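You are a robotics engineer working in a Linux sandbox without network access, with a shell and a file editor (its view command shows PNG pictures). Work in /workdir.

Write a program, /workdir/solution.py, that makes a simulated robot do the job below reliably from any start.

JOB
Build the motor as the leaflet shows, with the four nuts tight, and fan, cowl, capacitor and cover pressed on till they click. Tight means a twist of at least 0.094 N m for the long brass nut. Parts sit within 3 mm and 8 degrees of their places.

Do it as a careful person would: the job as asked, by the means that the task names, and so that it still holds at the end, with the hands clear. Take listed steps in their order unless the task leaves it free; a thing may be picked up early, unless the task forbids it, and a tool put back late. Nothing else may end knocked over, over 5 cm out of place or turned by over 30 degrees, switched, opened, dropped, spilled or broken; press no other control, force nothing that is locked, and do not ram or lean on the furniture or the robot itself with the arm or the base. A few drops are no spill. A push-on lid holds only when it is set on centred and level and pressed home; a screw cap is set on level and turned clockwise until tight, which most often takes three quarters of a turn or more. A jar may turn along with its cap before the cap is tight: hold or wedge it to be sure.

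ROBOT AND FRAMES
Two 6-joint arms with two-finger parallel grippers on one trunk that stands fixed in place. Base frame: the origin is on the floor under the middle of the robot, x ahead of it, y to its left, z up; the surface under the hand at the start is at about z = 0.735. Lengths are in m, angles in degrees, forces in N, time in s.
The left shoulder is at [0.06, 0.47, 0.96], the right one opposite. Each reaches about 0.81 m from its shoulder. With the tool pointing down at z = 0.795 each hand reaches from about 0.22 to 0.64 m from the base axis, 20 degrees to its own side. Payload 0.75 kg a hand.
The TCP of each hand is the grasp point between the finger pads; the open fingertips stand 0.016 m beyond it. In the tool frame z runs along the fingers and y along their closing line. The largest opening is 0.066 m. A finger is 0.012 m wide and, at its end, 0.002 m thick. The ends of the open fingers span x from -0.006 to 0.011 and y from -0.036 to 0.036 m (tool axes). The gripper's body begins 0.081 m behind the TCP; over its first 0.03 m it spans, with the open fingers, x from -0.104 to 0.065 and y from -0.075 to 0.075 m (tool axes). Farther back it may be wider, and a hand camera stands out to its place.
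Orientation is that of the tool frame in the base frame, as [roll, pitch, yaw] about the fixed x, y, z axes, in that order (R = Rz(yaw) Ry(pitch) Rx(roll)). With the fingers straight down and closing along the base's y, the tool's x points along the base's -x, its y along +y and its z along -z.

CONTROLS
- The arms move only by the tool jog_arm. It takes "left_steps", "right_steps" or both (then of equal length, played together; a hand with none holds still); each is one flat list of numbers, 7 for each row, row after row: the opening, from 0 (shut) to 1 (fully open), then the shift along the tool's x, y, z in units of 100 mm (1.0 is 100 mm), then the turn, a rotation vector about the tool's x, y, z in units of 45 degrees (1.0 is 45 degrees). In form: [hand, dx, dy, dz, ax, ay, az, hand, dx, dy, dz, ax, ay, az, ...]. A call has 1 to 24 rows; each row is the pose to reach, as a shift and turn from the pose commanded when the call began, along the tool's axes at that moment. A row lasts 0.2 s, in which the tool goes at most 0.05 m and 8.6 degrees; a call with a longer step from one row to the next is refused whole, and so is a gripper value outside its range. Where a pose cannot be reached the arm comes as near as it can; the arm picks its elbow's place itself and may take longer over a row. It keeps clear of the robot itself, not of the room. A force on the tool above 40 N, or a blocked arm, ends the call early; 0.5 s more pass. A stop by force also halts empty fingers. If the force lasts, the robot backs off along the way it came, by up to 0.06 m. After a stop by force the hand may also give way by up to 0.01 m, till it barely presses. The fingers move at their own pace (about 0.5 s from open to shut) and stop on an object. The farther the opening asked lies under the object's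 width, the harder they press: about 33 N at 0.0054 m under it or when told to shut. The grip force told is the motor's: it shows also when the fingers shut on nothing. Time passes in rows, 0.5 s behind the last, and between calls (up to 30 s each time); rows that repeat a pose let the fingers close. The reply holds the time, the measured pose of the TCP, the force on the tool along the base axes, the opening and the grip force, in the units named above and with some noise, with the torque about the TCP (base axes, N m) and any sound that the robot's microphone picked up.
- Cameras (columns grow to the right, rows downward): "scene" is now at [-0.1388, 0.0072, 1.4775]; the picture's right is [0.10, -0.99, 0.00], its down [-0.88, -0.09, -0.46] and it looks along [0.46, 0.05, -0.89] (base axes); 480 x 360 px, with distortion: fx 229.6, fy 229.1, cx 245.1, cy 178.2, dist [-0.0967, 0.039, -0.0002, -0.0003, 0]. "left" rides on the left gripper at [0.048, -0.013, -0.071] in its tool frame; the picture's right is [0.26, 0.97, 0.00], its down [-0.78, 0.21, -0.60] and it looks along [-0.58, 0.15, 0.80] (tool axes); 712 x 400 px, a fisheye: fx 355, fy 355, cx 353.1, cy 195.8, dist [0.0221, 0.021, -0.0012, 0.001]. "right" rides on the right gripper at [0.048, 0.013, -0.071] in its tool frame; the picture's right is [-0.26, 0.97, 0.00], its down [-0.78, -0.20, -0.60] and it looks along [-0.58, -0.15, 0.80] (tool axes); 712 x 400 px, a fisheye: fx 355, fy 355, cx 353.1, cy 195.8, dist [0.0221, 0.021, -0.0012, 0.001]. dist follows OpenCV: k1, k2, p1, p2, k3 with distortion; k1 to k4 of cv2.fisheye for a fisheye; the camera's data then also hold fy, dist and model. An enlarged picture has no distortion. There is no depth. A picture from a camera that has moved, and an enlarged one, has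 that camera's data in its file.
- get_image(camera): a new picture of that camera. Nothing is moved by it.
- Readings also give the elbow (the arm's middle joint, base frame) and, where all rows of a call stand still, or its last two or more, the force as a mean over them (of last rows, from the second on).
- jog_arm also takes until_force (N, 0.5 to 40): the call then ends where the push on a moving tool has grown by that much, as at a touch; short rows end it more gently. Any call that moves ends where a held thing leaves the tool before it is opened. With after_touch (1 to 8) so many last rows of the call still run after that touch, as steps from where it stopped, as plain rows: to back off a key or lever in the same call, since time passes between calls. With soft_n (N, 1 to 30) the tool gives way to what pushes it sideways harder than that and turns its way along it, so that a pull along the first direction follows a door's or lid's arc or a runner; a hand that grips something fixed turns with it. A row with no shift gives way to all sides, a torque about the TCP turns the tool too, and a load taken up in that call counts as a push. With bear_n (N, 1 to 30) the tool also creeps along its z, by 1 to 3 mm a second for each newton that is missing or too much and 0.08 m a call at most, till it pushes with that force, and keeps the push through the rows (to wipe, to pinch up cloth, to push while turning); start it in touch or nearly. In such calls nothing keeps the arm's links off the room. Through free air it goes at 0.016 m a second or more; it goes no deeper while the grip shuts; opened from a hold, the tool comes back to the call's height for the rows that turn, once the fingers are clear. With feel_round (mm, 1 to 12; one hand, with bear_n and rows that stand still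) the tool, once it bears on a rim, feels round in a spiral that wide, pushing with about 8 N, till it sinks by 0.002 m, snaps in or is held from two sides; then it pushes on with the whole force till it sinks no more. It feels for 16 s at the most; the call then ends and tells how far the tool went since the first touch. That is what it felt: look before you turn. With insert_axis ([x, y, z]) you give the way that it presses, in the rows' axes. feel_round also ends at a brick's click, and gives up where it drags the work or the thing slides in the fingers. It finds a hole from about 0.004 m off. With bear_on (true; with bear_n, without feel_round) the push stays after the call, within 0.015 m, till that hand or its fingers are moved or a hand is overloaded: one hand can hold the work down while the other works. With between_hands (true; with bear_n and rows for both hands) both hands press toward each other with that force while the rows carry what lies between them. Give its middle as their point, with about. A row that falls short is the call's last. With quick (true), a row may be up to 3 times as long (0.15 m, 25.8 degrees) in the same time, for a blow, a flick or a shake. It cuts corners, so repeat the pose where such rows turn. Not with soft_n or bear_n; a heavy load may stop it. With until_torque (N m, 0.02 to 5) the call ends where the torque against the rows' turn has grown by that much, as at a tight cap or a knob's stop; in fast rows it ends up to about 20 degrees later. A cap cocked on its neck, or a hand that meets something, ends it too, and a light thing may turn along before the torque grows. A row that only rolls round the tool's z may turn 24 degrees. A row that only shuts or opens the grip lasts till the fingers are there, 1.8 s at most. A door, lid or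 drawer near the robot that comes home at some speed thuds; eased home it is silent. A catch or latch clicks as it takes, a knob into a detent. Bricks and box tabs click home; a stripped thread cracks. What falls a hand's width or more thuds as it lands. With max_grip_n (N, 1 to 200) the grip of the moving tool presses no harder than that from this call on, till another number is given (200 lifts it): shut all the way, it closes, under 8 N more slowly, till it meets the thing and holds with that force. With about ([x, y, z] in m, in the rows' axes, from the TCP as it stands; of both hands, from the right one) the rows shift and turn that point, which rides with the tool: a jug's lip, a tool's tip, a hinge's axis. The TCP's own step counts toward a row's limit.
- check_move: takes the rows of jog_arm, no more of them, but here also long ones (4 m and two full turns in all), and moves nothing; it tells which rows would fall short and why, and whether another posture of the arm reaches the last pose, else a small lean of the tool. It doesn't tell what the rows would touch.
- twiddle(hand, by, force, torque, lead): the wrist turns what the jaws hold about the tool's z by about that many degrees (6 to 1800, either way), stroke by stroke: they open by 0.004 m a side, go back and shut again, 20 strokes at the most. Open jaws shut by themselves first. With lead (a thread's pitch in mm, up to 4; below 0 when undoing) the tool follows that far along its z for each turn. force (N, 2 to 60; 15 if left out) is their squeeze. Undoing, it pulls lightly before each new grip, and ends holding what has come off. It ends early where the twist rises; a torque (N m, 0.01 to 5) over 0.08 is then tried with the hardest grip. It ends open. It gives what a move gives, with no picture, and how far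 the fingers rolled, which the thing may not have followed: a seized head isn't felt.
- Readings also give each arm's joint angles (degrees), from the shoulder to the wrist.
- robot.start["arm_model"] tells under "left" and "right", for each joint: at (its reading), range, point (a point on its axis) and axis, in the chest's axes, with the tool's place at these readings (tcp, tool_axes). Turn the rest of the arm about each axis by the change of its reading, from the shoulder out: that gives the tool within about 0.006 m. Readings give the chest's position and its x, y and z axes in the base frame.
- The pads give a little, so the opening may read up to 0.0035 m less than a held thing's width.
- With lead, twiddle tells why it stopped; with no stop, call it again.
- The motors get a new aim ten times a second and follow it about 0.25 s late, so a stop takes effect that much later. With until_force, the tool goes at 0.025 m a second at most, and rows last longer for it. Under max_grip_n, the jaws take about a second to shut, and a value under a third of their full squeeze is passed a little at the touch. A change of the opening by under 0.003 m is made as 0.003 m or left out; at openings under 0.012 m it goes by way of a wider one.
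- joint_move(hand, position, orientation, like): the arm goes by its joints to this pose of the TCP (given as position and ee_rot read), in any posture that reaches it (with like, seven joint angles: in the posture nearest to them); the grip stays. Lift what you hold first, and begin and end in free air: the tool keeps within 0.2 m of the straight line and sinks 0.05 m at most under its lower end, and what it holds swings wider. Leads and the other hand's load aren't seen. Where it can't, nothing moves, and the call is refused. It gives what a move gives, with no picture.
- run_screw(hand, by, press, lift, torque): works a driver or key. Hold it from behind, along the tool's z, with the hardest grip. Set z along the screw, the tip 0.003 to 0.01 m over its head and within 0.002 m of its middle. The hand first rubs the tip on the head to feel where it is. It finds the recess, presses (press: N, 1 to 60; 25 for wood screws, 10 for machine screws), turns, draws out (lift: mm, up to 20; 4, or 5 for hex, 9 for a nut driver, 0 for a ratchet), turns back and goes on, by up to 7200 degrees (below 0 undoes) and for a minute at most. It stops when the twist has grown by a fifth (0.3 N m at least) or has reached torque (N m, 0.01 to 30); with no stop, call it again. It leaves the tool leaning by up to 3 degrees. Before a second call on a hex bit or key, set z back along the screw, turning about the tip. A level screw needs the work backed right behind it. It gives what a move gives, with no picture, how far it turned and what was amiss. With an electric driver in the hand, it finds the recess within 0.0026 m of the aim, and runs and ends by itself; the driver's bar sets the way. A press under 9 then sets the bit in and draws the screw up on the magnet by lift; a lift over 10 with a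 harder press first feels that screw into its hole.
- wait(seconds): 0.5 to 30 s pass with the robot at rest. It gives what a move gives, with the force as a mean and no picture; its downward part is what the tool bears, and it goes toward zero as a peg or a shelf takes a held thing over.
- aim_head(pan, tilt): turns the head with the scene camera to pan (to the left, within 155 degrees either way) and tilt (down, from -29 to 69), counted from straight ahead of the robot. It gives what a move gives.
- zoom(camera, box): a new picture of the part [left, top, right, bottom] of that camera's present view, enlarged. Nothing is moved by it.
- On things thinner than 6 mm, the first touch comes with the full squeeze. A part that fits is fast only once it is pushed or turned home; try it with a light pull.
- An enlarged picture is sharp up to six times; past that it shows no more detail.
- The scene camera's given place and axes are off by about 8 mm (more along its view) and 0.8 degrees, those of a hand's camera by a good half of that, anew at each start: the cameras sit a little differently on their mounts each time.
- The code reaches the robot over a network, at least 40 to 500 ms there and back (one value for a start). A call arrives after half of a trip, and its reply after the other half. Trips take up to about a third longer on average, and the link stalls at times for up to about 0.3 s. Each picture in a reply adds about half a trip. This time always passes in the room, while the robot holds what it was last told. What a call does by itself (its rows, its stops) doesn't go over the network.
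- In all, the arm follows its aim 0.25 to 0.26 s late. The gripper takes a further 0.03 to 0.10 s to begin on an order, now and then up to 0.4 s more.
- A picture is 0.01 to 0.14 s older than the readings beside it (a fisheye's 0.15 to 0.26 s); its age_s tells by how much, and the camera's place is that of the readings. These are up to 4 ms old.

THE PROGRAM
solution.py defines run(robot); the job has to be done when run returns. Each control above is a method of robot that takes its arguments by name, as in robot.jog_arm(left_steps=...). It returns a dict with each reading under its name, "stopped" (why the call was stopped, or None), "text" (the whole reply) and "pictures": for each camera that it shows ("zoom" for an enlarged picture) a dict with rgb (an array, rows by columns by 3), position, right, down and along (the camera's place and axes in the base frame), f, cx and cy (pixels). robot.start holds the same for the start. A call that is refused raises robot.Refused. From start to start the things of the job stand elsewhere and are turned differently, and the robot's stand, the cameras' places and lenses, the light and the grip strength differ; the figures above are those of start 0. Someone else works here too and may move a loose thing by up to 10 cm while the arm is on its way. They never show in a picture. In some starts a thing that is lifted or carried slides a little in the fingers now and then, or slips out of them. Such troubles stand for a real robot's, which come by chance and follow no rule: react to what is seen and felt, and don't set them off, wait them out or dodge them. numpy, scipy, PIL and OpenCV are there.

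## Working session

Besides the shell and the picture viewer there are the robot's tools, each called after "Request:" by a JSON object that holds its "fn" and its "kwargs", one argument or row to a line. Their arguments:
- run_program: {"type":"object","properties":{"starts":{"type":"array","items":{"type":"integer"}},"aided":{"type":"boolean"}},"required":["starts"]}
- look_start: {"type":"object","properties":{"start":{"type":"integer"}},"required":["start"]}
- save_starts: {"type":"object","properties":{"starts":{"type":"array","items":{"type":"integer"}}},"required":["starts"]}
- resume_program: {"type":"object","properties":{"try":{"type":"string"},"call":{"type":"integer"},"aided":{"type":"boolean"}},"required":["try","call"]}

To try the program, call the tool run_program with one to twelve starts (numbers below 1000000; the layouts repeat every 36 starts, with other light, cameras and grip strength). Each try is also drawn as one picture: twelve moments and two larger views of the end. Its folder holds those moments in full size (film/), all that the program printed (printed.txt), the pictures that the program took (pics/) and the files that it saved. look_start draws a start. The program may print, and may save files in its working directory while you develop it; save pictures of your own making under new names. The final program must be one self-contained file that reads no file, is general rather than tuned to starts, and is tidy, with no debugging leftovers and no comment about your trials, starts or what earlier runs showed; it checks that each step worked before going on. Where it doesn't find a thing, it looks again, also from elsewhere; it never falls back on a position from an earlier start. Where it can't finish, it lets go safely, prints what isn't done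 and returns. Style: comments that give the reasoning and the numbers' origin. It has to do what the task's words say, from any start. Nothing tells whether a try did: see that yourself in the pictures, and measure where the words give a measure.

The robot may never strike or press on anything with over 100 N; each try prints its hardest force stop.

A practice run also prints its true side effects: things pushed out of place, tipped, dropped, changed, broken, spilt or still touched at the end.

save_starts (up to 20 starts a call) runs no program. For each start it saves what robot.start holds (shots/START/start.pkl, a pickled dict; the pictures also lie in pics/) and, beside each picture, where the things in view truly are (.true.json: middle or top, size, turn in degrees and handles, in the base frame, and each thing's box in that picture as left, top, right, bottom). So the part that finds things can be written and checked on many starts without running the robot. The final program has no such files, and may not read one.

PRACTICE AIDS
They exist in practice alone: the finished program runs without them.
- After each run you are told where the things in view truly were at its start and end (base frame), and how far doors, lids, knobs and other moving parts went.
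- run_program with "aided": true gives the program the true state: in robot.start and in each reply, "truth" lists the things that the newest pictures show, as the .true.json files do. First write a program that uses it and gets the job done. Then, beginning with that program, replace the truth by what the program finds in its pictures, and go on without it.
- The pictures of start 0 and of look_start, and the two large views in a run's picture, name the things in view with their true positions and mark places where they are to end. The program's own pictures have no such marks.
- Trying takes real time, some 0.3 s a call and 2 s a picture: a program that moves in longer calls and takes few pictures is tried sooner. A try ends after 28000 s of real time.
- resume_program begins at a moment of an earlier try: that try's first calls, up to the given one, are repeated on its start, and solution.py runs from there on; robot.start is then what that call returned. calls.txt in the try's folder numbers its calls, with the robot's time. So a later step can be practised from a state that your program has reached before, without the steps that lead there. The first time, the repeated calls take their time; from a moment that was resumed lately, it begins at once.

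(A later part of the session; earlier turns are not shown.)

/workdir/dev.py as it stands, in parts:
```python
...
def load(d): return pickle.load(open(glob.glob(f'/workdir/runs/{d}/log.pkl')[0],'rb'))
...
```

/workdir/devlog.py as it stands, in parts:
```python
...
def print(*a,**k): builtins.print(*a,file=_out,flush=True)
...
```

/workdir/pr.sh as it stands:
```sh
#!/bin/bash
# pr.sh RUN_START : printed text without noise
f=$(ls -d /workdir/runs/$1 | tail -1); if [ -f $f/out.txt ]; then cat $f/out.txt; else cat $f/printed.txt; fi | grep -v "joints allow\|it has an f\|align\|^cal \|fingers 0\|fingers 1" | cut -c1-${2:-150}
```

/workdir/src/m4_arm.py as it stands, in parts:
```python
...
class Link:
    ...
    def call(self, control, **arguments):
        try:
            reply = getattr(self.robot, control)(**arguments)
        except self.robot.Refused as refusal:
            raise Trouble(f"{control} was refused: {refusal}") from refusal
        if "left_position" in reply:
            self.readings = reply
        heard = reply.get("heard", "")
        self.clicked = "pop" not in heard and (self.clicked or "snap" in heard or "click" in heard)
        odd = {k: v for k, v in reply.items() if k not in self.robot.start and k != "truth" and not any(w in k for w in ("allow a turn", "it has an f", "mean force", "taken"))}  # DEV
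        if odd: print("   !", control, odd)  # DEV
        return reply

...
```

```bash
cd /workdir && cat src/m3_shapes.py | sed -n 60,181p; cat showv.py dev.py
```

```text
def rotor_shape():
    shape = Shape().ring(3.75, 127, count=20).ring(5, 125.8, count=20).wall(5, 88, 125, count=20).wall(5, 2, 32, count=12)
    shape.ring(6.9, 85.6, count=20).ring(8.4, 82, count=20).ring(14.25, 81.8).ring(14.4, 38.7).wall(15.4, 44, 77, count=16)
    return shape.tube(0, 5, 1, 125.8).tube(0, 14.25, 38.7, 81.8).tube(0, 15.4, 43.3, 77.3)


def shield_shape():
    shape = Shape().ring(5.9, 24, count=24).ring(25.6, 24).ring(26.6, 23.1).ring(29.9, 16).ring(29.9, 10.3)
    shape.wall(26.6, 16, 23, count=3).tube(5.9, 26.6, 3, 23.1).tube(5.9, 29.9, 10.3, 16).tube(5.9, 16.3, 0, 24)
    for x, y, _ in rectangle(ROD, ROD, 0):
        shape.ring(8, 16, (x, y), 20).ring(3.55, 16, (x, y), 14).ring(8, 10.3, (x, y), 20).tube(3.55, 8, 10.3, 16, (x, y))
    return shape


def fan_shape():
    shape = Shape().ring(25, 1.5, count=60).ring(9, 13.1, count=30).ring(8.05, 14.1, count=30).tube(0, 25, 0, 1.5).tube(0, 9, 0, 13.1)
    for R in (rot_z(blade * 40 * DEG) for blade in range(9)):
        for side in (0.9, -0.9):
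            shape.line(R @ [10, side, 12.4], R @ [24.8, side, 12.4], 5)
        shape.line(R @ [24.8, 0, 2], R @ [24.8, 0, 12.4], 3).prism(np.array(rectangle(7.9, 0.9, 0, (16.9, 0))) @ R.T, 0, 12.4)
    return shape


def cowl_shape():
    shape = Shape().ring(30, 0, count=60).wall(30, 0, 33, count=14).tube(27, 30, 0, 33).tube(0, 30, 31, 33)
    for r in (30, 27, 23.3, 21, 17.8, 15.5, 12.3, 10.1, 6.9):  # the grille
        shape.ring(r, 32.95, count=int(1.5 * r))
    return shape


def spring_shape():
    """A thin ring with three waves."""
    shape, a = Shape().tube(8.6, 12.7, 0.5, 1.5), np.arange(60) * 6 * DEG
    for r, wave in ((12.68, 0.47), (8.58, 0.40)):
        shape.edge(np.c_[r * np.cos(a), r * np.sin(a), 1 + wave * np.cos(3 * a)],
                    np.c_[-r * np.sin(a), r * np.cos(a), -3 * wave * np.sin(3 * a)], 0)
    return shape


# Colours as the logarithms of red and of blue over green, less those of the tray's wood (which takes out a
# camera's colour cast); then a tolerance, and the least share of a part's picture that has the colour.
GREY, TEAL, BLACK = (-0.135, 0.265, 0.05, 0.14), (-0.64, 0.19, 0.15, 0.2), (-0.16, 0.33, 0.08, 0.4)
BRASS, GOLD, ORANGE = (0.22, -0.66, 0.2, 0.2), (0.05, -0.35, 0.1, 0.15), (0.5, -0.5, 0.15, 0.2)
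BLUE_BAND = (-0.37, 0.82, 0.17, 0.04)


class Kind:
    """A kind of part, its frame at the middle of its foot.

    `fold`: its symmetry about z (0 if round). `grip`: the height of the fingertips when they hold it; if it is
    `flat`, that of their lower corners. `holds`: the ways to take it, each as the hand's heading (degrees, None
    for any), the width between the pads and how far ahead of the axis they touch. `squeeze`: the grip force.
    `weight`: in N, where it matters. `lies`: it can rest on its side.
    """

    def __init__(self, name, shape, colour, radius, height, grip, holds, fold=0, flat=False, squeeze=200, weight=0.0, lies=False):
        self.name, self.shape, self.colour, self.holds, self.fold = name, shape, colour, holds, fold
        self.flat, self.squeeze, self.weight, self.lies = flat, squeeze, weight, lies
        self.radius, self.height, self.grip = radius * MM, height * MM, grip * MM
        self.middle, self.size = np.array([0, 0, self.height / 2]), np.hypot(self.radius, self.height / 2)
        round_ = np.arange(0, 360, 22.5) * DEG
        self.hull = np.vstack([shape.edges[shape.edges[:, 6] == 0, :3], shape.outline((0, 0, 1))[0]]
                              + [np.c_[x + r * np.cos(round_), y + r * np.sin(round_), np.full(16, z)]
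                                 for x, y, _, r, low, high in shape.tubes for z in (low, high)])


SPRING = Kind("wave spring", spring_shape(), GOLD, 13, 2, -1.5, [(None, 25.4, 0)], fold=3, flat=True, squeeze=12)
BEARING = Kind("bearing", Shape().ring(12.75, 8, count=50).ring(11.05, 8, count=50).ring(7.07, 8).ring(5.85, 8, count=30)
               .ring(5.15, 7.25, count=30).ring(12.9, 0.6, count=50).wall(12.9, 1, 7.5, count=5).tube(5.15, 12.9, 0.6, 7.9),
               GREY, 13, 8, 4.8, [(None, 25.8, 0)], flat=True, squeeze=20)
STATOR = Kind("stator", Shape().ring(30, 72, count=70).ring(28, 72).ring(27, 71, count=60).ring(30, 0, count=70).ring(17.2, 56)
              .wall(30, 0, 72, count=24).tube(27, 30, 0, 71).tube(17.2, 27, 14, 56),
              TEAL, 30, 72, 62, [(None, 60, 0)], weight=4.3, lies=True)
ROTOR = Kind("rotor", rotor_shape(), GREY, 15.5, 127, 112, [(None, 10, 0)], weight=2.2, lies=True)
SHIELD = Kind("top end shield", shield_shape(), GREY, 47.6, 24, 18.5, [(None, 53.2, 0)], fold=4, flat=True)
WASHER = Kind("washer", Shape().ring(7.35, 2).ring(3.55, 2, count=30).ring(7.5, 0.2).tube(3.55, 7.4, 0.2, 2),
              GREY, 7.5, 2, -1.5, [(None, 15, 0)], flat=True, squeeze=12)
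NUT = Kind("nut", nut_shape(), BRASS, 7.5, 18, 11.5, [(0, 12.9, 0)], fold=6, lies=True)
SLINGER = Kind("slinger ring", Shape().ring(10, 5, count=50).ring(5.9, 5, count=30).ring(5.05, 4.3, count=30).ring(10, 0.1, count=50)
               .wall(10, 0, 5, count=3).tube(5.05, 10, 0.1, 5), ORANGE, 10, 5, 1.5, [(None, 20, 0)], flat=True, squeeze=12)
# Of nine blades none are opposite, so the fan is taken by one of them.
FAN = Kind("fan", fan_shape(), GREY, 25, 14, 4.5, [(180, 1.8, -23.5)], fold=9, flat=True)
COWL = Kind("cowl", cowl_shape(), TEAL, 30, 33, 24, [(None, 60, 0)], squeeze=20, lies=True)
CAPACITOR = Kind("capacitor", Shape().ring(10.95, 52.3).ring(12.5, 50.9).ring(12.5, 40).ring(12.5, 30.1).ring(12.5, 1.5)
                 .wall(12.5, 2, 50, count=20).tube(0, 12.5, 1.5, 50.9),
                 BLUE_BAND, 12.5, 52.3, 40, [(None, 25, 0)], squeeze=20, lies=True)
COVER = Kind("cover", Shape().rounded_block(24.9, 18.9, 6.4, 16.4, 1.2, count=14).loop(rectangle(21.3, 15.3, 0.3), 8)
             .prism(rectangle(21.3, 15.3, 0), 0.3, 6.4), BLACK, 31, 16.4, 9.5, [(0, 37.8, 0), (90, 49.8, 0)], fold=2, flat=True, squeeze=20)
KIT = {STATOR: 1, COWL: 1, COVER: 1, SHIELD: 1, FAN: 1, ROTOR: 1, CAPACITOR: 1, NUT: 4, BEARING: 2, SLINGER: 1, SPRING: 1, WASHER: 4}


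class Part:
    def __init__(self, kind, T):
        self.kind, self.pose, self.fitted = kind, T, False

    @property
    def middle(self):
        return apply(self.pose, self.kind.middle)


# The kit's tray, 12 mm thick, with its holders at fixed places about the motor (mm).
TRAY, TABLE, TABLE_FRONT = ((-175, -440), (155, 440)), -12 * MM, -230 * MM
NESTS = [(SPRING, (-125, 160, 8)), (BEARING, (-125, 220, 6)), (BEARING, (-125, 280, 6)), (SLINGER, (85, 280, 6))]
NESTS += [(WASHER, (-130, -150 - 48 * k, 8)) for k in range(4)]
ROTOR_STAND = (-26, 277)


def fixtures():
    shape = Shape().tube(5.4, 19, 0, 34.6, ROTOR_STAND)
    for kind, (x, y, z) in NESTS:
        if kind in (SPRING, WASHER):
            shape.prism(rectangle(kind.radius / MM + 6, 0.42 * kind.radius / MM, 0, (x, y)), 0, z)
        else:
            shape.tube(0, 6, 0, z, (x, y))
    for y in (435, -435):  # handles
        shape.prism(rectangle(72, 10, 0, (-10, y)), 0, 40)
    return shape


FIXTURES = fixtures()
# The tray's solid ends a little under its top, so that it hides nothing that lies on it.
TRAY_SHAPE = Shape().loop(rectangle(165, 440, 0, (-10, 0)), 60).prism(rectangle(163, 438, 0, (-10, 0)), -12, -1.5)
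"""python3 showv.py RUN cols width i0 i1 [step]: views noted between calls i0..i1 with the fitted model"""
from dev import *
KINDS={k.name:k for k in globals().values() if isinstance(k,Kind)}
log,notes=load2(sys.argv[1]); cols,w=int(sys.argv[2]),int(sys.argv[3]); ims=[];lab=[]; pend=[]; out={}
for n in notes:
    if n[1]=='view': pend.append(n); out[n[0]]=(n,n[2]['camera'],n[2]['T'],None)
    if n[1]=='measure':
        for v,c in zip(pend[-len(n[2]['cameras']):],n[2]['cameras']): out[v[0]]=(v,c,n[2]['T'],n[2]['agree'])
if len(sys.argv)==4: print([(i,v[0][2]['kind'][:4]) for i,v in out.items()]); sys.exit()
sel=[i for a in sys.argv[4:] for i in out if int(a.split('-')[0])<=i<=int(a.split('-')[-1])]
import os
for i in sel:
    n,c,T,ag=out[i]; v=noted_view(log,n); v.camera=c
    ims.append(paint(v,[] if os.environ.get('RAW') else [(KINDS[n[2]['kind']].shape,T),(fingers(n[2]['width']),n[2]['tool'])],gamma=.7)); lab.append(f"{i} {n[2]['kind'][:6]} {ag or 0:.2f}")
mont(ims,'tmp/m.png',cols,w,lab)
import glob,pickle,json,sys,time
from mont import mont
for f in sorted(glob.glob('/workdir/src/m[0-9]_*.py')): exec(compile(open(f).read(),f,'exec'))
np.set_printoptions(precision=2,suppress=True,linewidth=200)
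from scipy.optimize import least_squares
def load(d): return pickle.load(open(glob.glob(f'/workdir/runs/{d}/log.pkl')[0],'rb'))
def jr(side,rep):
    m=1 if side=='right' else -1
    return np.radians(np.array(rep[side+'_joint angles'])[[0,1,3,4,5,6]]*[m,1,1,m,1,m])
def tr(side,rep): return pose(rep[side+'_position'],Rotation.from_euler('xyz',rep[side+'_ee_rot'],degrees=True).as_matrix())
def paint(view,items,s=1,gamma=1.0):
    im=cv2.resize(view.rgb[:,:,::-1],None,fx=s,fy=s,interpolation=cv2.INTER_CUBIC)
    if gamma!=1: im=(255*(im/255.)**gamma).astype(np.uint8)
    cols=[(0,255,0),(0,0,255),(255,255,0),(255,0,255),(0,255,255)]
    for k,(shape,T) in enumerate(items):
        for u,v in view.outline(shape,T)[1]: cv2.circle(im,(int(round(((u+.5)*s-.5)*16)),int(round(((v+.5)*s-.5)*16))),14,cols[k%5],-1,cv2.LINE_AA,4)
    return im
def d6(d): return f"{d[:3]*1000} {np.degrees(d[3:])}"
def bundle(items,make,D,reaches,spread,fixed=(),verbose=True):
    """items: list of dict(view,T,key,arg); poses shared by key; make(D,arg)->Shape. Joint fit of dims and poses."""
    keys=[k for k in D if k not in fixed]; D=dict(D); pk=sorted(set(i['key'] for i in items),key=str); T0={i['key']:i['T'] for i in items}; T=dict(T0)
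    for reach in reaches:
        A=[];B=[];W=[];S=[]
        for it in items:
            v=it['view']; X=T[it['key']]; sh=make(D,it.get('arg')); eye=apply(inverse(X),v.camera[:3,3])
            P0,tg=sh.outline(eye); P=apply(X,P0); uv=v.project(P); ok=~sh.hides(P0,eye,0.1*MM)&v.contains(uv)&~v.blocked(P)
            if ok.sum()<6: continue
            P=P[ok]; uv=uv[ok]; al=unit(v.project(P+1e-4*tg[ok]@X[:3,:3].T)-uv); n=np.c_[al[:,1],-al[:,0]]
            sc=v.pixels_per_metre(P.mean(0)); off,st=v.edges_near(uv,n,max(2,reach*sc))
            pull=np.column_stack([((v.project(P+d)-uv)*n).sum(1)/1e-4 for d in 1e-4*np.eye(3)])/sc
            J=np.zeros((len(P),len(keys)+6*len(pk))); j=len(keys)+6*pk.index(it['key']); J[:,j:j+6]=np.c_[pull,np.cross(P-X[:3,3],pull)]
            for j,k in enumerate(keys):
                J[:,j]=((apply(X,make({**D,k:D[k]+0.01},it.get('arg')).outline(eye)[0])[ok]-P)*pull).sum(1)/0.01/MM
            A.append(J);B.append(off/sc);W.append(np.clip((st-.1)/.4,0,1)*it.get('w',1));S.append(np.full(len(P),max(reach/3,.6/sc)))
        A,B,W,S=map(np.concatenate,(A,B,W,S)); x=np.zeros(A.shape[1])
        K=np.r_[np.full(len(keys),1/(3*MM)**2),np.tile(1/np.square(spread),len(pk))]; x0=np.r_[np.zeros(len(keys)),np.concatenate([difference(T[k],T0[k]) for k in pk])]
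        for _ in range(5):
            w=W/(1+((B-A@x)/S)**2)**2/(0.4*MM)**2; H=A.T*w@A+np.diag(K); x=np.linalg.solve(H,A.T@(w*B)-K*x0)
        for j,k in enumerate(keys): D[k]+=x[j]/MM
        for j,k in enumerate(pk): T[k]=nudged(T[k],x[len(keys)+6*j:][:6])
    sd=np.sqrt(np.diag(np.linalg.inv(H)))/MM
    if verbose: print('med res mm',np.median(np.abs(B-A@x)[W>.5])/MM,{k:f'{D[k]:.2f}~{sd[j]:.2f}' for j,k in enumerate(keys)})
    return D,T
class Pic(dict):
    def __missing__(s,k):
        if k=='rgb': return cv2.imread(s['file'])[:,:,::-1].copy()
        raise KeyError(k)
def load2(d):
    d=glob.glob(f'/workdir/runs/{d}')[-1]; log,notes=pickle.load(open(d+'/log.pkl','rb'))
    fs=[f for f in sorted(glob.glob(d+'/pics/*.png'),key=lambda f:int(f.split('/')[-1].split('_')[0]))]
    n=sum(len(r.get('pictures') or {}) for m,k,r in log[1:]); fs=fs[len(fs)-n:]; i=0
    for m,k,r in log[1:]:
        for c in (r.get('pictures') or {}): r['pictures'][c]=Pic(r['pictures'][c],file=fs[i]); i+=1
    return log,notes
def noted_view(log,note):
    i,tag,k=note; v=View(list(log[i][2]['pictures'].values())[0],k['camera']); v.tool=k.get('tool')
    if 'width' in k: v.blockers=[(hand_solids(k['width']),k['tool'])]
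    return v
def state(run,name):
    import base64,zlib,io
    log,notes=load(run); k=[n for n in notes if n[1]=='checkpoint' and n[2]['name']==name][-1]
    class U(pickle.Unpickler):
        def persistent_load(s,p): return None if p[0]=='robot' else globals()[p[1]] if p[0]=='g' else np.zeros(p[1],p[2]) if p[0]=='z' else pickle.loads(p[1])
    return U(io.BytesIO(zlib.decompress(base64.b64decode(k[2]['state'])))).load(),log,notes
```

```bash
cd /workdir && sed -i 's/"mean force", "taken"))}/"mean force", "taken", "stops so far"))}/' src/m4_arm.py && sed -i 's/grep -v "joints allow/grep -v "stops so far\\|joints allow/' pr.sh && python3 showv.py 018_start6 1 1 | tr ')' '\n' | grep fan | tr '\n' ' ' && RAW=1 python3 showv.py 018_start6 4 400 704-760
```

```text
, (708, 'fan' , (724, 'fan' , (738, 'fan' , (754, 'fan' , (761, 'fan' , (766, 'fan' , (788, 'fan' , (803, 'fan' , (824, 'fan' , (840, 'fan' , (854, 'fan' , (867, 'fan' 
```

View /workdir/tmp/m.png

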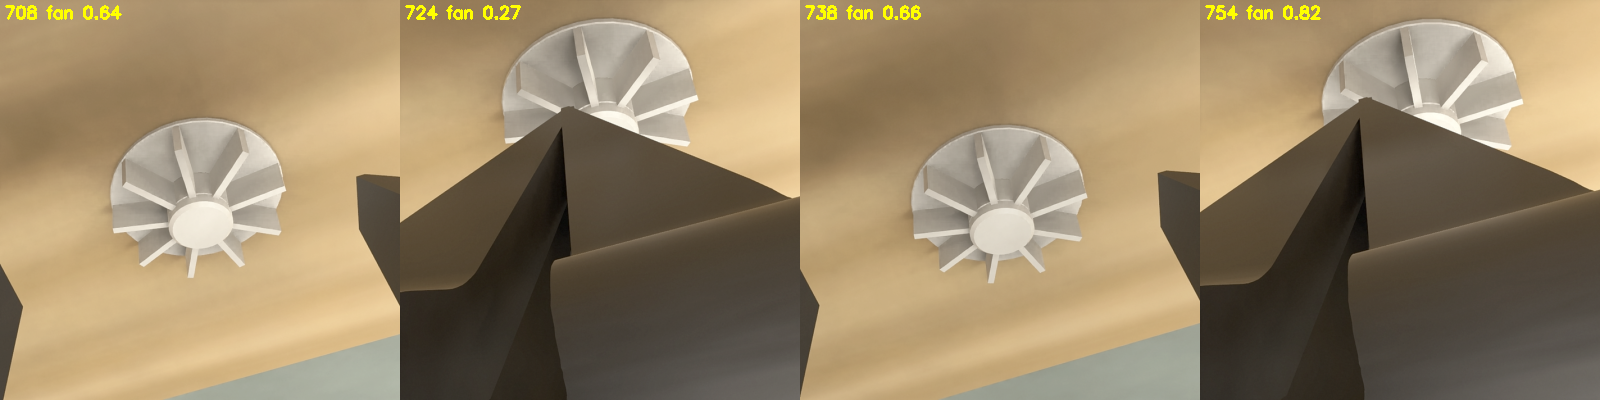

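```bash
cd /workdir && ls runs | grep -v "^01[78]" | tr '\n' ' '; for f in runs/016*/out.txt; do echo $f; grep -n -i -A14 "fan" $f | grep -v align | cut -c1-170 | head -120; done; grep -n "FAN" src_v4/m3_shapes.py src_v3/m3_shapes.py src_v2/*.py exp9.py | cut -c1-220
```

```text
002_start1 003_start6 004_start0 005_start0 005_start1 005_start8 006_start0 006_start12 006_start15 006_start5 007_start0 007_start15 007_start4 008_start0 008_start15 009_start0 009_start15 010_start0 010_start4 011_start0 012_start4 012_start7 012_start9 013_start4 013_start7 014_start0 014_start1 014_start14 014_start7 015_start0 015_start1 015_start14 016_start0 016_start1 016_start10 016_start14 016_start16 016_start19 016_start7 runs/016_start0/out.txt
runs/016_start1/out.txt
runs/016_start10/out.txt
284:15 fan right lean 35 heading 52 cost 2.2 t 948
285-   measure 0.63 [ 0.   -0.19 -0.45] [-0.   -0.02  0.19] at [ -19.09 -191.1    -0.45] tilt 0.0
286-   at grasp [-0.09 -0.48  0.09] [0.07 0.04 0.11]
287-   width 47.8 force 19.0
290-   measure 0.65 [ 2.06  1.6  -2.07] [ 0.   -0.11  0.21] at [  4.22   0.67 168.71] tilt 0.1
293-   measure 0.65 [-0.75 -0.09 -0.28] [-2.68  2.71  2.01] at [  0.16   0.27 145.5 ] tilt 3.8
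294-    sink [  1.37   0.74 141.64] short 2.1 [0.4, 0.4, 4.7]
295-    sink [  1.82   0.92 141.17] short 5.5 [-0.8, -1.8, 6.8]
296-    press 6 [ -2.71  -5.14 140.67] [-0.8, 1.3, 4.2]
297-    press 12 [ -2.37  -5.18 139.98] [2.7, 3.0, 14.6]
298-    press 18 [ -2.37  -5.36 138.27] [1.4, 1.5, 16.4]
runs/016_start14/out.txt
297:15 fan left lean 25 heading -38 cost 1.0 t 975
298-   measure 0.60 [-0.47  0.08 -0.15] [-0.06 -0.01  0.01] at [146.98  78.36  -0.15] tilt 0.1
299-   at grasp [-0.77  0.16 -0.59] [-0.03 -0.25 -0.03]
300-   width 47.5 force 18.4
303-   measure 0.42 [ 2.39 -1.09 -1.84] [0.21 0.43 2.42] at [  3.28  -0.4  169.81] tilt 0.6
306-   measure 0.54 [ 0.06 -1.47  0.93] [-0.1  -0.18 -0.48] at [  0.43  -1.54 147.9 ] tilt 0.2
309-   measure 0.65 [0.55 0.28 0.32] [-0.11  0.22  0.37] at [  0.83   0.4  146.78] tilt 0.3
310-    sink [  1.86   0.48 141.85] short 1.1 [-0.7, -0.8, 1.9]
311-    sink [  2.2   -0.41 136.81] short 1.0 [2.6, -1.9, 0.6]
runs/016_start16/out.txt
316:15 fan right lean 20 heading 45 cost 0.8 t 957
317-   ! jog_arm {'heard': 'thud'}
318-   measure 0.59 [-0.38 -0.12  0.05] [-0.03 -0.09 -0.11] at [-147.16  -29.12    0.05] tilt 0.1
319-   at grasp [-0.33 -0.68  0.16] [0.14 0.11 0.12]
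320-   width 48.8 force 17.9
323-   measure 0.48 [ 0.85  0.6  -1.7 ] [ 0.18 -0.13  0.09] at [  0.4    0.96 169.46] tilt 0.1
326-   measure 0.63 [ 0.27 -0.18  0.18] [-0.36  0.34 -0.19] at [  0.49   0.57 145.74] tilt 0.4
327-    sink [  0.6   -0.08 141.16] short 1.4 [-0.3, 1.1, 3.8]
328-    sink [  2.49   1.12 139.84] short 4.7 [0.9, 0.3, 5.3]
329-    press 6 [ -1.95  -2.79 145.44] [-0.4, -0.7, 10.8]
330-    press 12 [ -3.68  -4.45 138.95] [-2.9, -2.5, 10.5]
runs/016_start19/out.txt
runs/016_start7/out.txt
195:15 fan right lean 30 heading 45 cost 1.2 t 870
196-   measure 0.55 [-0.07 -0.1  -0.15] [ 0.05  0.01 -0.34] at [ 125.36 -131.42   -0.15] tilt 0.0
197-   at grasp [-0.79 -0.15  0.64] [0.1  0.   0.05]
198-   width 0.0 force 15.7
199:TROUBLE the fingers missed the fan
200-16 cowl right lean 30 heading 38 cost 1.3 t 896
201-   measure 0.89 [ 0.68 -0.25 -0.66] [-0.01 -0.    0.  ] at [  77.54 -257.06   -1.16] tilt 0.0
202-   at grasp [-0.2  -0.47 -0.52] [-0.12 -0.09  0.09]
203-   width 59.0 force 19.4
206-   measure 0.72 [-0.07  0.54 -0.32] [ 0.28  0.01 -0.  ] at [ -0.29   3.28 172.26] tilt 0.2
209-   measure 0.72 [-0.74 -0.01 -0.36] [-0.36  0.37 -0.  ] at [ -0.53   0.43 150.77] tilt 0.4
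210-    sink [ -0.27   0.32 144.76] short -0.0 [0.7, 0.3, 2.2]
211-    sink [ -0.21   0.31 138.55] short -0.2 [1.7, 1.0, 1.5]
212-    sink [ -0.33   0.09 131.86] short -0.7 [0.8, 0.9, 0.8]
213-    sink [  0.22   0.99 125.45] short -0.4 [0.5, 1.1, 2.6]
src_v4/m3_shapes.py:140:FAN = Kind("fan", fan_shape(), GREY, 25, 14, 4.5, [(180, 1.8, -23.5)], fold=9, flat=True)
src_v4/m3_shapes.py:147:KIT = {STATOR: 1, COWL: 1, COVER: 1, SHIELD: 1, FAN: 1, ROTOR: 1, CAPACITOR: 1, NUT: 4, BEARING: 2, SLINGER: 1, SPRING: 1, WASHER: 4}
src_v3/m3_shapes.py:140:FAN = Kind("fan", fan_shape(), GREY, 25, 14, 4.5, [(180, 1.8, -23.5)], fold=9, flat=True)
src_v3/m3_shapes.py:147:KIT = {STATOR: 1, COWL: 1, COVER: 1, SHIELD: 1, FAN: 1, ROTOR: 1, CAPACITOR: 1, NUT: 4, BEARING: 2, SLINGER: 1, SPRING: 1, WASHER: 4}
src_v2/m3_shapes.py:128:FAN = Kind("fan", fan_shape(), 25, 14, 6.5, [(10, 49.2, 4.3), (-170, 49.2, -4.3)], fold=9, squeeze=20)
```

```bash
cd /workdir && for s in 3 8 12 6; do echo "#### $s"; ./pr.sh 018_start$s 170 | awk '/===== cover/,/===== capac/' | grep -v "^  *File\|^   *[~^]\|survey" | head -64; done
```

```text
#### 3
===== cover t=1389 call 842
  plan t=1389 cover right lean 25 head 90 cost 2.0
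   locate [np.float64(0.88)] [ 0.77  0.19 -0.48] [ 0.07  0.16 -0.22] at [ -47.43 -299.23   -0.62] tilt 0.3
  plan t=1396 cover right lean 25 head 90 cost 2.0
   grip [-0.96 -0.55  1.08] [ 0.08 -0.01 -0.36] width 49.1 force 18.0
   measure 0.78 [-0.05 -0.59  0.39] [1.37 0.27 0.42] at [ -47.41 -298.2    32.04] tilt 1.5
  carry cover right lean 25 head 90 cost 1.0
   track 0.71 [0.36 0.06 0.11] [-0.02 -0.06 -0.16] base [ 0.09 -0.01]
   measure 0.73 [ 0.04  0.64 -0.39] [-1.45 -0.16 -0.56] at [  0.56 -67.01  67.24] tilt 1.1
   measure 0.69 [-0.36  0.13  0.08] [0.23 0.87 0.75] at [ -0.2  -69.27  38.5 ] tilt 0.9
    sink [ -1.42 -68.91  33.3 ] short 0.8 [-2.8, -2.3, 2.5]
   measure 0.95 [-0.06  1.44  3.68] [ 9.55 -0.11  1.49] at [ -0.06 -68.41  31.28] tilt 9.5
  touch t=1430 cover right lean 25 head 53 cost 0.7
   track 0.69 [-0.09 -0.28 -0.09] [-0.02  0.02 -0.08] base [ 0.09 -0.01]
    sink [  0.75 -69.07  31.95] short 4.2 [-0.8, 0.7, 3.4]
    sink [  1.56 -67.26  31.87] short 10.0 [-0.4, -1.2, 9.9]
    press 6 [1.03 1.38 4.06] [-1.6, -1.0, 7.1]
    press 12 [1.05 1.26 3.97] [2.2, 2.7, 11.8]
    press 18 [1.11 1.04 3.8 ] [0.6, 0.2, 17.3]
    press 24 [1.19 0.96 3.62] [2.8, 1.4, 25.4]
    press 30 [1.31 0.72 3.52] [0.6, -0.6, 30.4]
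   measure 0.58 [0.46 2.21 2.87] [ 6.91  0.8  -1.41] at [  0.46 -67.64  30.47] tilt 7.0
  touch t=1481 cover right lean 25 head 53 cost 0.7
   track 0.64 [-0.03 -0.35 -0.15] [-0.01  0.01 -0.09] base [ 0.09 -0.01]
    sink [  0.32 -68.12  32.34] short 2.6 [-0.5, 0.2, 2.6]
    sink [  0.79 -65.49  32.57] short 8.8 [-2.4, -2.7, 6.8]
    press 6 [0.53 2.09 4.25] [-2.7, -3.9, 8.8]
    press 12 [0.46 1.95 4.06] [-0.5, -0.6, 12.7]
    press 18 [0.58 1.68 3.97] [-0.1, -0.7, 19.0]
    press 24 [0.37 1.69 3.86] [1.7, 1.0, 23.8]
    press 30 [0.38 1.47 3.78] [0.2, -0.6, 29.6]
    press 35 [0.42 1.42 3.69] [3.4, 3.2, 36.4]
   measure 0.98 [-0.28  1.79  3.97] [ 9.64 -0.06 -0.16] at [ -0.28 -68.06  31.57] tilt 9.6
  t=1510 the cover is stuck short of its place
   track 0.72 [ 0.15 -0.13 -0.14] [-0.01 -0.02 -0.08] base [ 0.09 -0.01]
   grip [ 1.06 -0.33  0.62] [ 0.11 -0.37 -0.08] width 49.1 force 16.9
   measure 0.96 [0.02 1.54 0.01] [ 9.73 -0.57  0.01] at [  0.26 -67.02  61.85] tilt 9.6
  carry cover right lean 25 head 90 cost 4.3
   track 0.75 [0.38 0.22 0.02] [-0.03 -0.08 -0.02] base [ 0.09 -0.01]
   measure 0.73 [-0.19 -0.18 -0.14] [ 0.38  0.44 -0.07] at [  0.1  -67.29  67.06] tilt 0.7
   measure 0.82 [ 0.18 -0.32 -0.08] [-0.86 -0.04  0.31] at [  0.53 -69.85  38.64] tilt 1.1
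    sink [  1.18 -69.19  33.34] short 0.7 [-2.4, -2.9, 2.0]
   measure 0.65 [0.29 1.12 3.27] [ 5.72  0.43 -1.43] at [  0.3  -68.73  30.87] tilt 5.7
  touch t=1568 cover right lean 25 head 53 cost 0.7
   track 0.67 [-0.02 -0.22 -0.28] [-0.01  0.   -0.09] base [ 0.09 -0.01]
    sink [  0.31 -70.59  31.63] short 3.2 [-2.5, -4.4, 5.3]
    press 6 [ 0.01 -1.5   3.72] [0.4, -1.0, 7.5]
    press 12 [ 0.07 -1.62  3.54] [1.9, 0.7, 12.9]
    press 18 [ 0.18 -1.99  3.65] [1.2, -1.0, 16.6]
    press 24 [ 0.39 -2.15  3.45] [2.2, 1.8, 26.6]
    press 28 [ 0.34 -2.26  3.37] [3.0, 2.4, 29.1]
    press 30 [ 0.27 -2.64  3.07] [2.5, 0.8, 30.5]
   measure 0.97 [-0.3   0.97  3.88] [ 9.4   0.03 -0.82] at [ -0.29 -68.88  31.48] tilt 9.4
  touch t=1606 cover right lean 25 head 53 cost 0.7
   track 0.72 [-0.05 -0.22 -0.03] [-0.03 -0.01 -0.05] base [ 0.09 -0.01]
    sink [  0.82 -69.74  31.83] short 0.2 [-2.3, -3.7, 4.9]
    sink [  1.64 -68.41  31.84] short 5.7 [-2.7, -4.3, 8.4]
    press 6 [1.35 0.71 4.03] [-0.6, -1.8, 8.7]
    press 12 [1.66 0.55 3.84] [-0.1, 0.1, 15.4]
    press 18 [1.51 0.2  3.75] [0.6, 0.2, 18.0]
    press 24 [1.34 0.05 3.68] [2.7, 2.4, 25.0]
    press 30 [ 1.39 -0.11  3.58] [3.9, 3.6, 30.5]
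    press 34 [ 1.35 -0.27  3.41] [0.6, 0.4, 33.8]
   measure 0.96 [0.01 1.19 3.84] [ 9.47  0.07 -1.25] at [  0.01 -68.66  31.44] tilt 9.5
#### 8
===== cover t=1374 call 901
  plan t=1374 cover right lean 15 head 90 cost 1.9
   locate [np.float64(0.75)] [-0.23 -0.33 -0.77] [-0.3  -0.32  0.3 ] at [ -95.29 -364.82   -1.01] tilt 0.7
  plan t=1387 cover right lean 15 head 90 cost 1.9
   grip [-0.27  0.21  0.98] [ 0.2  -0.28 -0.02] width 49.0 force 19.9
   measure 0.84 [ 0.79  0.05 -0.15] [ 0.47 -0.9  -0.32] at [ -94.84 -365.04   29.68] tilt 0.3
  carry cover right lean 15 head 90 cost 0.4
   track 0.67 [-0.57  0.11 -0.05] [-0.    0.05 -0.  ] base [ 0.14 -0.19]
   measure 0.69 [ 0.5  -0.4  -0.12] [-0.02  0.04  0.01] at [ -0.19 -70.29  63.84] tilt 0.2
   measure 0.57 [-0.3   1.15 -1.07] [1.62 0.68 0.51] at [  0.15 -69.01  35.69] tilt 2.0
   measure 0.57 [-0.3   1.15 -1.07] [1.62 0.68 0.51] at [  0.15 -69.01  35.69] tilt 2.0
    sink [ -0.94 -69.66  31.8 ] short -0.7 [-0.2, -1.3, 2.5]
   measure 0.86 [-0.07 -2.18  1.19] [0.25 0.02 0.42] at [ -0.08 -72.03  28.79] tilt 0.3
  touch t=1419 cover right lean 15 head 75 cost 0.4
   track 0.72 [-0.23  0.1   0.28] [-0.02  0.01  0.1 ] base [ 0.14 -0.19]
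    sink [  0.89 -69.59  28.48] short 2.4 [1.0, -0.4, 3.3]
    sink [  1.   -69.26  28.06] short 4.3 [0.1, -1.0, 8.1]
    press 6 [0.72 0.24 0.36] [0.0, 0.7, 8.6]
    press 12 [0.39 0.14 0.15] [0.1, -0.5, 14.1]
   ! jog_arm {'heard': 'snap'}
    press 18 [ 0.48 -0.05 -0.95] [1.8, 2.5, 20.0]
===== capacitor t=1447 call 947
#### 12
===== cover t=1245 call 735
  plan t=1245 capacitor right lean 30 head 60 cost 5.0 -> spot [-130.   40.] lying False tilt 8
   locate [np.float64(0.93)] [-1.26  0.92 -0.31] [0.5  0.04 0.  ] at [144.52 -57.56  -0.26] tilt 0.2
  plan t=1266 capacitor right lean 30 head 60 cost 5.0 -> spot [-130.   40.] lying False tilt 8
   grip [-0.81  0.8  -0.66] [ 0.13 -0.35  0.19] width 23.7 force 19.2
   measure 0.91 [1.02 1.5  0.66] [ 0.59  0.19 -0.  ] at [142.59 -55.82  25.81] tilt 0.8
  carry capacitor right lean 30 head 60 cost 3.8 -> spot [-130.   40.] lying False tilt 8
   measure 0.92 [ 0.03  0.01 -0.3 ] [-0.03  0.09 -0.  ] at [-131.15   36.64   24.18] tilt 7.7
    sink [-130.39   37.23    1.34] short 2.5 [0.6, 0.8, 3.5]
    sink [-129.73   38.1     0.91] short 5.8 [-1.0, -0.2, 6.0]
  plan t=1311 cover right lean 55 head -60 cost 14.3 -> spot [-130.  -40.] lying False tilt 15
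   locate [np.float64(0.81)] [-1.08 -0.29 -0.11] [   0.24    0.51 -179.95] at [134.05  12.56  -0.28] tilt 0.8
  plan t=1325 cover right lean 52 head -60 cost 14.7 -> spot [-130.  -40.] lying False tilt 15
   grip [-1.21  1.39  0.24] [-0.23  0.03 -0.26] width 37.0 force 19.2
   measure 0.65 [0.4  2.38 0.18] [0.26 0.34 2.1 ] at [131.64  15.55  26.34] tilt 1.0
  carry cover right lean 52 head -32 cost 6.3 -> spot [-130.  -40.] lying False tilt 0
  t=1347 no clear way for the right hand
   measure 0.71 [-0.01 -0.43  0.54] [-0.   -0.09 -0.02] at [130.59  15.13 103.11] tilt 0.7
  carry cover right lean 52 head -32 cost 6.3 -> spot [-130.  -40.] lying False tilt 0
  t=1347 no clear way for the right hand
   measure 0.87 [ 1.54 -0.3  -4.31] [-1.47  0.48 -0.82] at [-165.26 -421.73  287.07] tilt 54.1
  carry cover right lean 52 head -60 cost 6.3 -> spot [-130.  -40.] lying False tilt 15
   measure 0.82 [-0.28  0.3   0.96] [ 0.   -0.04  0.24] at [-133.42  -36.34   32.7 ] tilt 15.2
    sink [-130.69  -38.49    4.56] short 0.5 [-2.6, -6.3, 3.6]
    sink [-130.44  -38.31    4.48] short 1.9 [-3.5, -5.2, 5.4]
    sink [-130.02  -38.02    4.19] short 3.6 [-3.4, -5.6, 6.5]
  plan t=1378 cover right lean 15 head 90 cost 0.7
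   locate [np.float64(1.0)] [ 0.87  0.97 -0.43] [-0.32  0.39 -0.17] at [-129.13  -39.03   -0.43] tilt 0.5
  plan t=1385 cover right lean 15 head 90 cost 0.7
   grip [-1.82 -0.51 -0.21] [ 0.14 -0.22 -0.29] width 49.2 force 19.8
   measure 1.00 [ 0.28  0.21 -0.17] [-0.19 -0.16  0.26] at [-128.91  -40.31   29.86] tilt 0.8
  carry cover right lean 15 head 90 cost 0.4
   track 0.65 [-0.14  0.43 -0.23] [0.01 0.   0.13] base [0. 0.]
   measure 0.80 [ 0.15 -0.85  0.09] [ 0.09 -0.04 -0.18] at [ -1.31 -70.91  63.11] tilt 0.2
   measure 0.81 [-0.04  0.01  0.2 ] [0.01 0.54 0.3 ] at [  0.29 -70.35  36.91] tilt 0.5
    sink [  0.12 -70.85  32.92] short 0.4 [-1.6, -2.1, 2.8]
   measure 0.74 [ 0.2  -1.57  0.63] [ -1.36  -1.62 179.63] at [  0.2  -71.42  28.23] tilt 1.4
  touch t=1428 cover right lean 15 head 75 cost 0.4
   track 0.68 [-0.32  0.29 -0.04] [0.01 0.03 0.25] base [0. 0.]
    sink [ -0.5  -70.29  28.03] short 1.2 [-1.4, -0.9, 4.4]
    sink [ -0.18 -70.02  27.82] short 1.8 [-0.9, -2.3, 6.7]
    sink [  0.04 -69.95  27.71] short 3.7 [-2.7, -1.9, 7.5]
    press 6 [ 0.02 -0.23 -0.09] [1.2, 1.0, 10.1]
    press 12 [-0.11 -0.33 -0.22] [3.5, 1.1, 15.0]
   ! jog_arm {'heard': 'snap'}
    press 18 [-0.2  -0.77 -1.23] [5.0, 2.8, 18.0]
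===== capacitor t=1455 call 844
#### 6
===== cover t=1530 call 919
  plan t=1530 cover right lean 15 head 90 cost 1.4
   locate [np.float64(0.93)] [ 0.05  0.48 -0.45] [-0.08  0.17 -0.37] at [-171.96 -362.03   -0.72] tilt 1.0
  plan t=1541 cover right lean 15 head 90 cost 1.4
   grip [-1.28  0.83  0.99] [-0.48 -0.42 -0.17] width 49.2 force 19.9
   measure 0.82 [-1.05  1.06 -0.19] [ 0.79  0.59 -0.31] at [-171.46 -362.06   30.82] tilt 0.8
  carry cover right lean 15 head 90 cost 0.3
   track 0.62 [0.18 0.11 0.23] [ 0.01 -0.09  0.16] base [-0.1  -0.33]
   measure 0.70 [-0.68 -0.29  0.02] [-0.49  1.93  0.93] at [ -2.13 -71.55  64.15] tilt 1.8
   measure 0.65 [ 0.55 -0.71 -0.06] [-0.28 -0.89 -0.36] at [  0.75 -70.17  39.27] tilt 1.0
    sink [  0.5  -70.9   33.48] short 0.2 [-1.3, -1.1, 3.1]
   measure 0.56 [0.05 0.35 3.16] [ 5.07  0.33 -1.21] at [  0.05 -69.5   30.76] tilt 5.1
  touch t=1580 cover right lean 15 head 75 cost 0.4
   track 0.58 [-0.02  0.34  0.49] [-0.02 -0.    0.13] base [-0.1  -0.33]
    sink [  1.34 -69.14  31.46] short 2.2 [-0.2, -0.9, 6.3]
    sink [  1.56 -68.98  31.35] short 5.2 [-2.7, -5.0, 10.2]
    press 6 [1.15 0.64 3.73] [1.6, 0.9, 8.6]
    press 12 [0.84 0.04 3.43] [3.2, 3.0, 12.6]
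    press 18 [0.87 0.   3.39] [3.1, 2.1, 18.0]
    press 24 [ 0.77 -0.12  3.15] [4.3, 2.8, 23.7]
    press 30 [ 0.79 -0.15  2.95] [5.4, 3.4, 29.9]
   measure 0.78 [-0.05  0.06  3.84] [ 8.25 -0.02 -1.34] at [ -0.05 -69.79  31.44] tilt 8.3
  touch t=1619 cover right lean 15 head 75 cost 0.4
   track 0.62 [-0.16  0.01  0.09] [-0.03 -0.03  0.43] base [-0.1  -0.33]
    sink [ -0.64 -69.58  31.45] short 1.5 [-2.5, -1.4, 4.2]
    sink [ -0.38 -69.49  31.25] short 5.1 [-3.3, -4.2, 9.0]
    press 6 [-0.75  0.28  3.55] [3.4, 1.5, 9.8]
    press 12 [-1.2  -0.06  3.42] [1.5, 1.8, 12.7]
    press 18 [-1.31  0.08  3.2 ] [2.6, 2.0, 18.8]
    press 24 [-1.44 -0.07  2.99] [1.8, 1.1, 23.0]
    press 30 [-1.34 -0.09  2.76] [4.6, 3.0, 31.7]
    press 33 [-1.43 -0.11  2.73] [6.5, 4.6, 34.0]
   measure 0.51 [0.63 0.12 2.76] [ 0.69  0.12 -1.28] at [  0.63 -69.73  30.36] tilt 0.7
  t=1647 the cover is stuck short of its place
   track 0.56 [-0.02  0.21  0.28] [ 0.01 -0.06  0.13] base [-0.1  -0.33]
   grip [-0.32 -0.03  0.33] [0.21 0.09 0.17] width 49.2 force 18.7
   measure 0.86 [-0.32 -1.9  -1.43] [-0.01  0.15  0.07] at [ -0.27 -74.21  58.64] tilt 0.3
  carry cover right lean 15 head 90 cost 0.3
   track 0.61 [0.24 0.27 0.37] [-0.02 -0.11  0.11] base [-0.1  -0.33]
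   measure 0.86 [ 0.13 -0.23 -0.22] [-0.    0.38 -0.03] at [ -2.14 -71.96  60.84] tilt 0.8
   measure 0.71 [-0.27 -0.   -0.55] [0.18 0.83 0.17] at [ -0.35 -69.82  36.69] tilt 0.7
    sink [ -2.05 -69.9   33.19] short 0.7 [0.7, 0.9, 6.0]
   measure 0.60 [-1.13 -1.52  0.84] [-0.21  1.85 -1.28] at [ -1.12 -71.38  28.44] tilt 1.9
  touch t=1708 cover right lean 15 head 75 cost 0.4
   track 0.58 [0.27 0.36 0.45] [-0.03 -0.03 -0.22] base [-0.1  -0.33]
    sink [  0.43 -69.59  28.38] short 1.7 [0.3, -0.2, 3.1]
    sink [  0.43 -69.4   28.18] short 2.1 [-3.4, -1.8, 6.7]
    sink [  0.82 -68.69  27.94] short 3.9 [-2.0, -2.9, 7.4]
    press 6 [0.52 1.01 0.25] [0.4, 0.2, 10.3]
    press 12 [0.46 0.94 0.03] [1.0, 2.6, 14.3]
   ! jog_arm {'heard': 'snap'}
    press 18 [ 0.47  0.38 -0.88] [0.7, 1.2, 17.9]
===== capacitor t=1738 call 1053
```

```bash
cd /workdir && cat > tr.py <<'EOF'
"""python3 tr.py RUN name [i0 i1]: truth entries of things whose name contains `name`, relative to motor origin"""
import sys,pickle,glob,numpy as np
log,notes=pickle.load(open(glob.glob(f'/workdir/runs/{sys.argv[1]}')[-1]+'/log.pkl','rb'))
t0=log[0][2]['truth']; 
sp=[t for t in t0 if 'wave' in t['name']][0]; key=[k for k in sp if k in('middle','centre','center')][0]
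M=np.array(sp[key])+[0.125,-0.16,-0.009]
a,b=(int(sys.argv[3]),int(sys.argv[4])) if len(sys.argv)>3 else (0,99999)
last=None
for i,(m,k,r) in enumerate(log):
    if a<=i<=b and r.get('truth'):
        x=[(np.round((np.array(t[key])-M)*1000,1).tolist(),{q:v for q,v in t.items() if q not in(key,'name','box','size','boxes')}) for t in r['truth'] if sys.argv[2] in t['name']]
        if x and x!=last: print(i,m,x); last=x
EOF
python3 - <<'EOF'
import pickle,glob
log,notes=pickle.load(open('/workdir/runs/018_start8/log.pkl','rb'))
print(log[0][2]['truth'][0])
EOF
python3 tr.py 018_start8 cover 900 1030; python3 tr.py 018_start3 cover 842 1030 | head -30; grep -n "BOX\b" src/*.py | head; sed -n 1,58p src/m3_shapes.py
```

```text
{'name': 'wave spring', 'centre': [0.317, 0.16, 0.756], 'size': [0.026, 0.026, 0.002], 'yaw': -90.0, 'tilt': 0, 'foot_top_z': [0.755, 0.757]}
src/m3_shapes.py:24:CUP, CUP_TOP, BOX, BOX_TOP = (0, 72.0), 27.85, (0, -69.85), 34.0
src/m3_shapes.py:40:    shape.loop(rectangle(23.6, 17.55, BOX_TOP - 1.4, BOX), 10, 1.4)
src/m3_shapes.py:41:    return shape.prism(rectangle(25, 18.95, 0, BOX), 8.1, BOX_TOP - 1.4)
src/m9_b_job.py:117:        ("cover", [Goal(site, COVER, BOX, 64, 34, 33, 27.6, fold=2, tamps=[20], clicks=True)]),
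def fingers(width):
    """Both fingers in the tool frame, `width` (m) apart. Only the three sharp outlines of each are edges."""
    shape, h = Shape(), width / MM / 2
    for s in (1, -1):
        shape.line((8.5, s * h, 16), (-1.25, s * h, 16), 10)
        shape.line((-1.25, s * h, 16), (-15.7, s * (h + 3.95), -24), 20)
        shape.line((8.5, s * (h + 2.1), 16), (14.5, s * (h + 15.2), -14), 20)
    return shape


def hand_solids(width):
    """What of a hand can hide things: the rail, the housing beside it and the fingers."""
    shape, h = Shape().prism(rectangle(28, 75, 0), -111, -81).prism(rectangle(38, 24, 0, (-66, 0)), -135, -84), width / 2
    for s in (1, -1):
        # Each face as a normal and a point on it: inner, outer, the two flanks, tip, root.
        faces = [((0, -s, -0.099), (0, s * h, 16 * MM)), ((0, s, 0.437), (0, s * (h + 2.1 * MM), 16 * MM)),
                 ((1, 0, 0.2), (8.5 * MM, 0, 16 * MM)), ((-1, 0, 0.361), (-1.25 * MM, 0, 16 * MM)),
                 ((0, 0, 1), (0, 0, 16 * MM)), ((0, 0, -1), (0, 0, -60 * MM))]
        shape.hulls.append(np.array([[*unit(n), unit(n) @ p] for n, p in faces]))
    return shape


ROD, ROD_TOP, FLANGE_TOP, SEAT_TOP = 28.0, 131.9, 41.65, 51.2
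CUP, CUP_TOP, BOX, BOX_TOP = (0, 72.0), 27.85, (0, -69.85), 34.0


def motor_base():
    shape = Shape().rounded_block(50, 95, 0, 8.1, 2.25, count=20).tube(0, 28, 0, 34)
    shape.loop(rectangle(36.85, 36.85, FLANGE_TOP), 14).loop(rectangle(36.85, 36.85, 34), 10)
    shape.prism(rectangle(36.85, 36.85, 0), 34, FLANGE_TOP)
    for x, y, _ in rectangle(ROD, ROD, 0):
        shape.wall(2.9, FLANGE_TOP + 2, ROD_TOP - 2, (x, y), 14).ring(2, ROD_TOP, (x, y), 10)
        shape.tube(0, 2.9, FLANGE_TOP, ROD_TOP - 1, (x, y))
    for x, y, _ in rectangle(40.05, 84.6, 0):  # bolt heads
        shape.ring(3.75, 11.05, (x, y), 10)
    shape.ring(25.4, 46.75).ring(23.6, 46.75).tube(23.6, 25.4, FLANGE_TOP, 46.75)  # spigot
    shape.ring(16.3, SEAT_TOP).ring(13.1, SEAT_TOP).tube(13.1, 16.3, FLANGE_TOP, SEAT_TOP).ring(6.5, 41.75, count=20)
    shape.ring(15.85, CUP_TOP, CUP, 24).ring(13.8, CUP_TOP, CUP, 24).wall(15.85, 8.1, CUP_TOP, CUP, 5)
    shape.tube(13.8, 15.85, 8.1, CUP_TOP, CUP)
    shape.loop(rectangle(23.6, 17.55, BOX_TOP - 1.4, BOX), 10, 1.4)
    return shape.prism(rectangle(25, 18.95, 0, BOX), 8.1, BOX_TOP - 1.4)


BASE = motor_base()


def hexagon(z):
    return [(7.45 * np.cos(a), 7.45 * np.sin(a), z) for a in np.radians(np.arange(0, 360, 60))]


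def nut_shape():
    shape = Shape().prism(hexagon(0), 0, 18)
    for z in (0, 18):
        shape.loop(hexagon(z), 5).ring(3.35, z, count=18)
    for a, b in zip(hexagon(0), hexagon(18)):
        shape.line(a, b, 7)
    return shape
```

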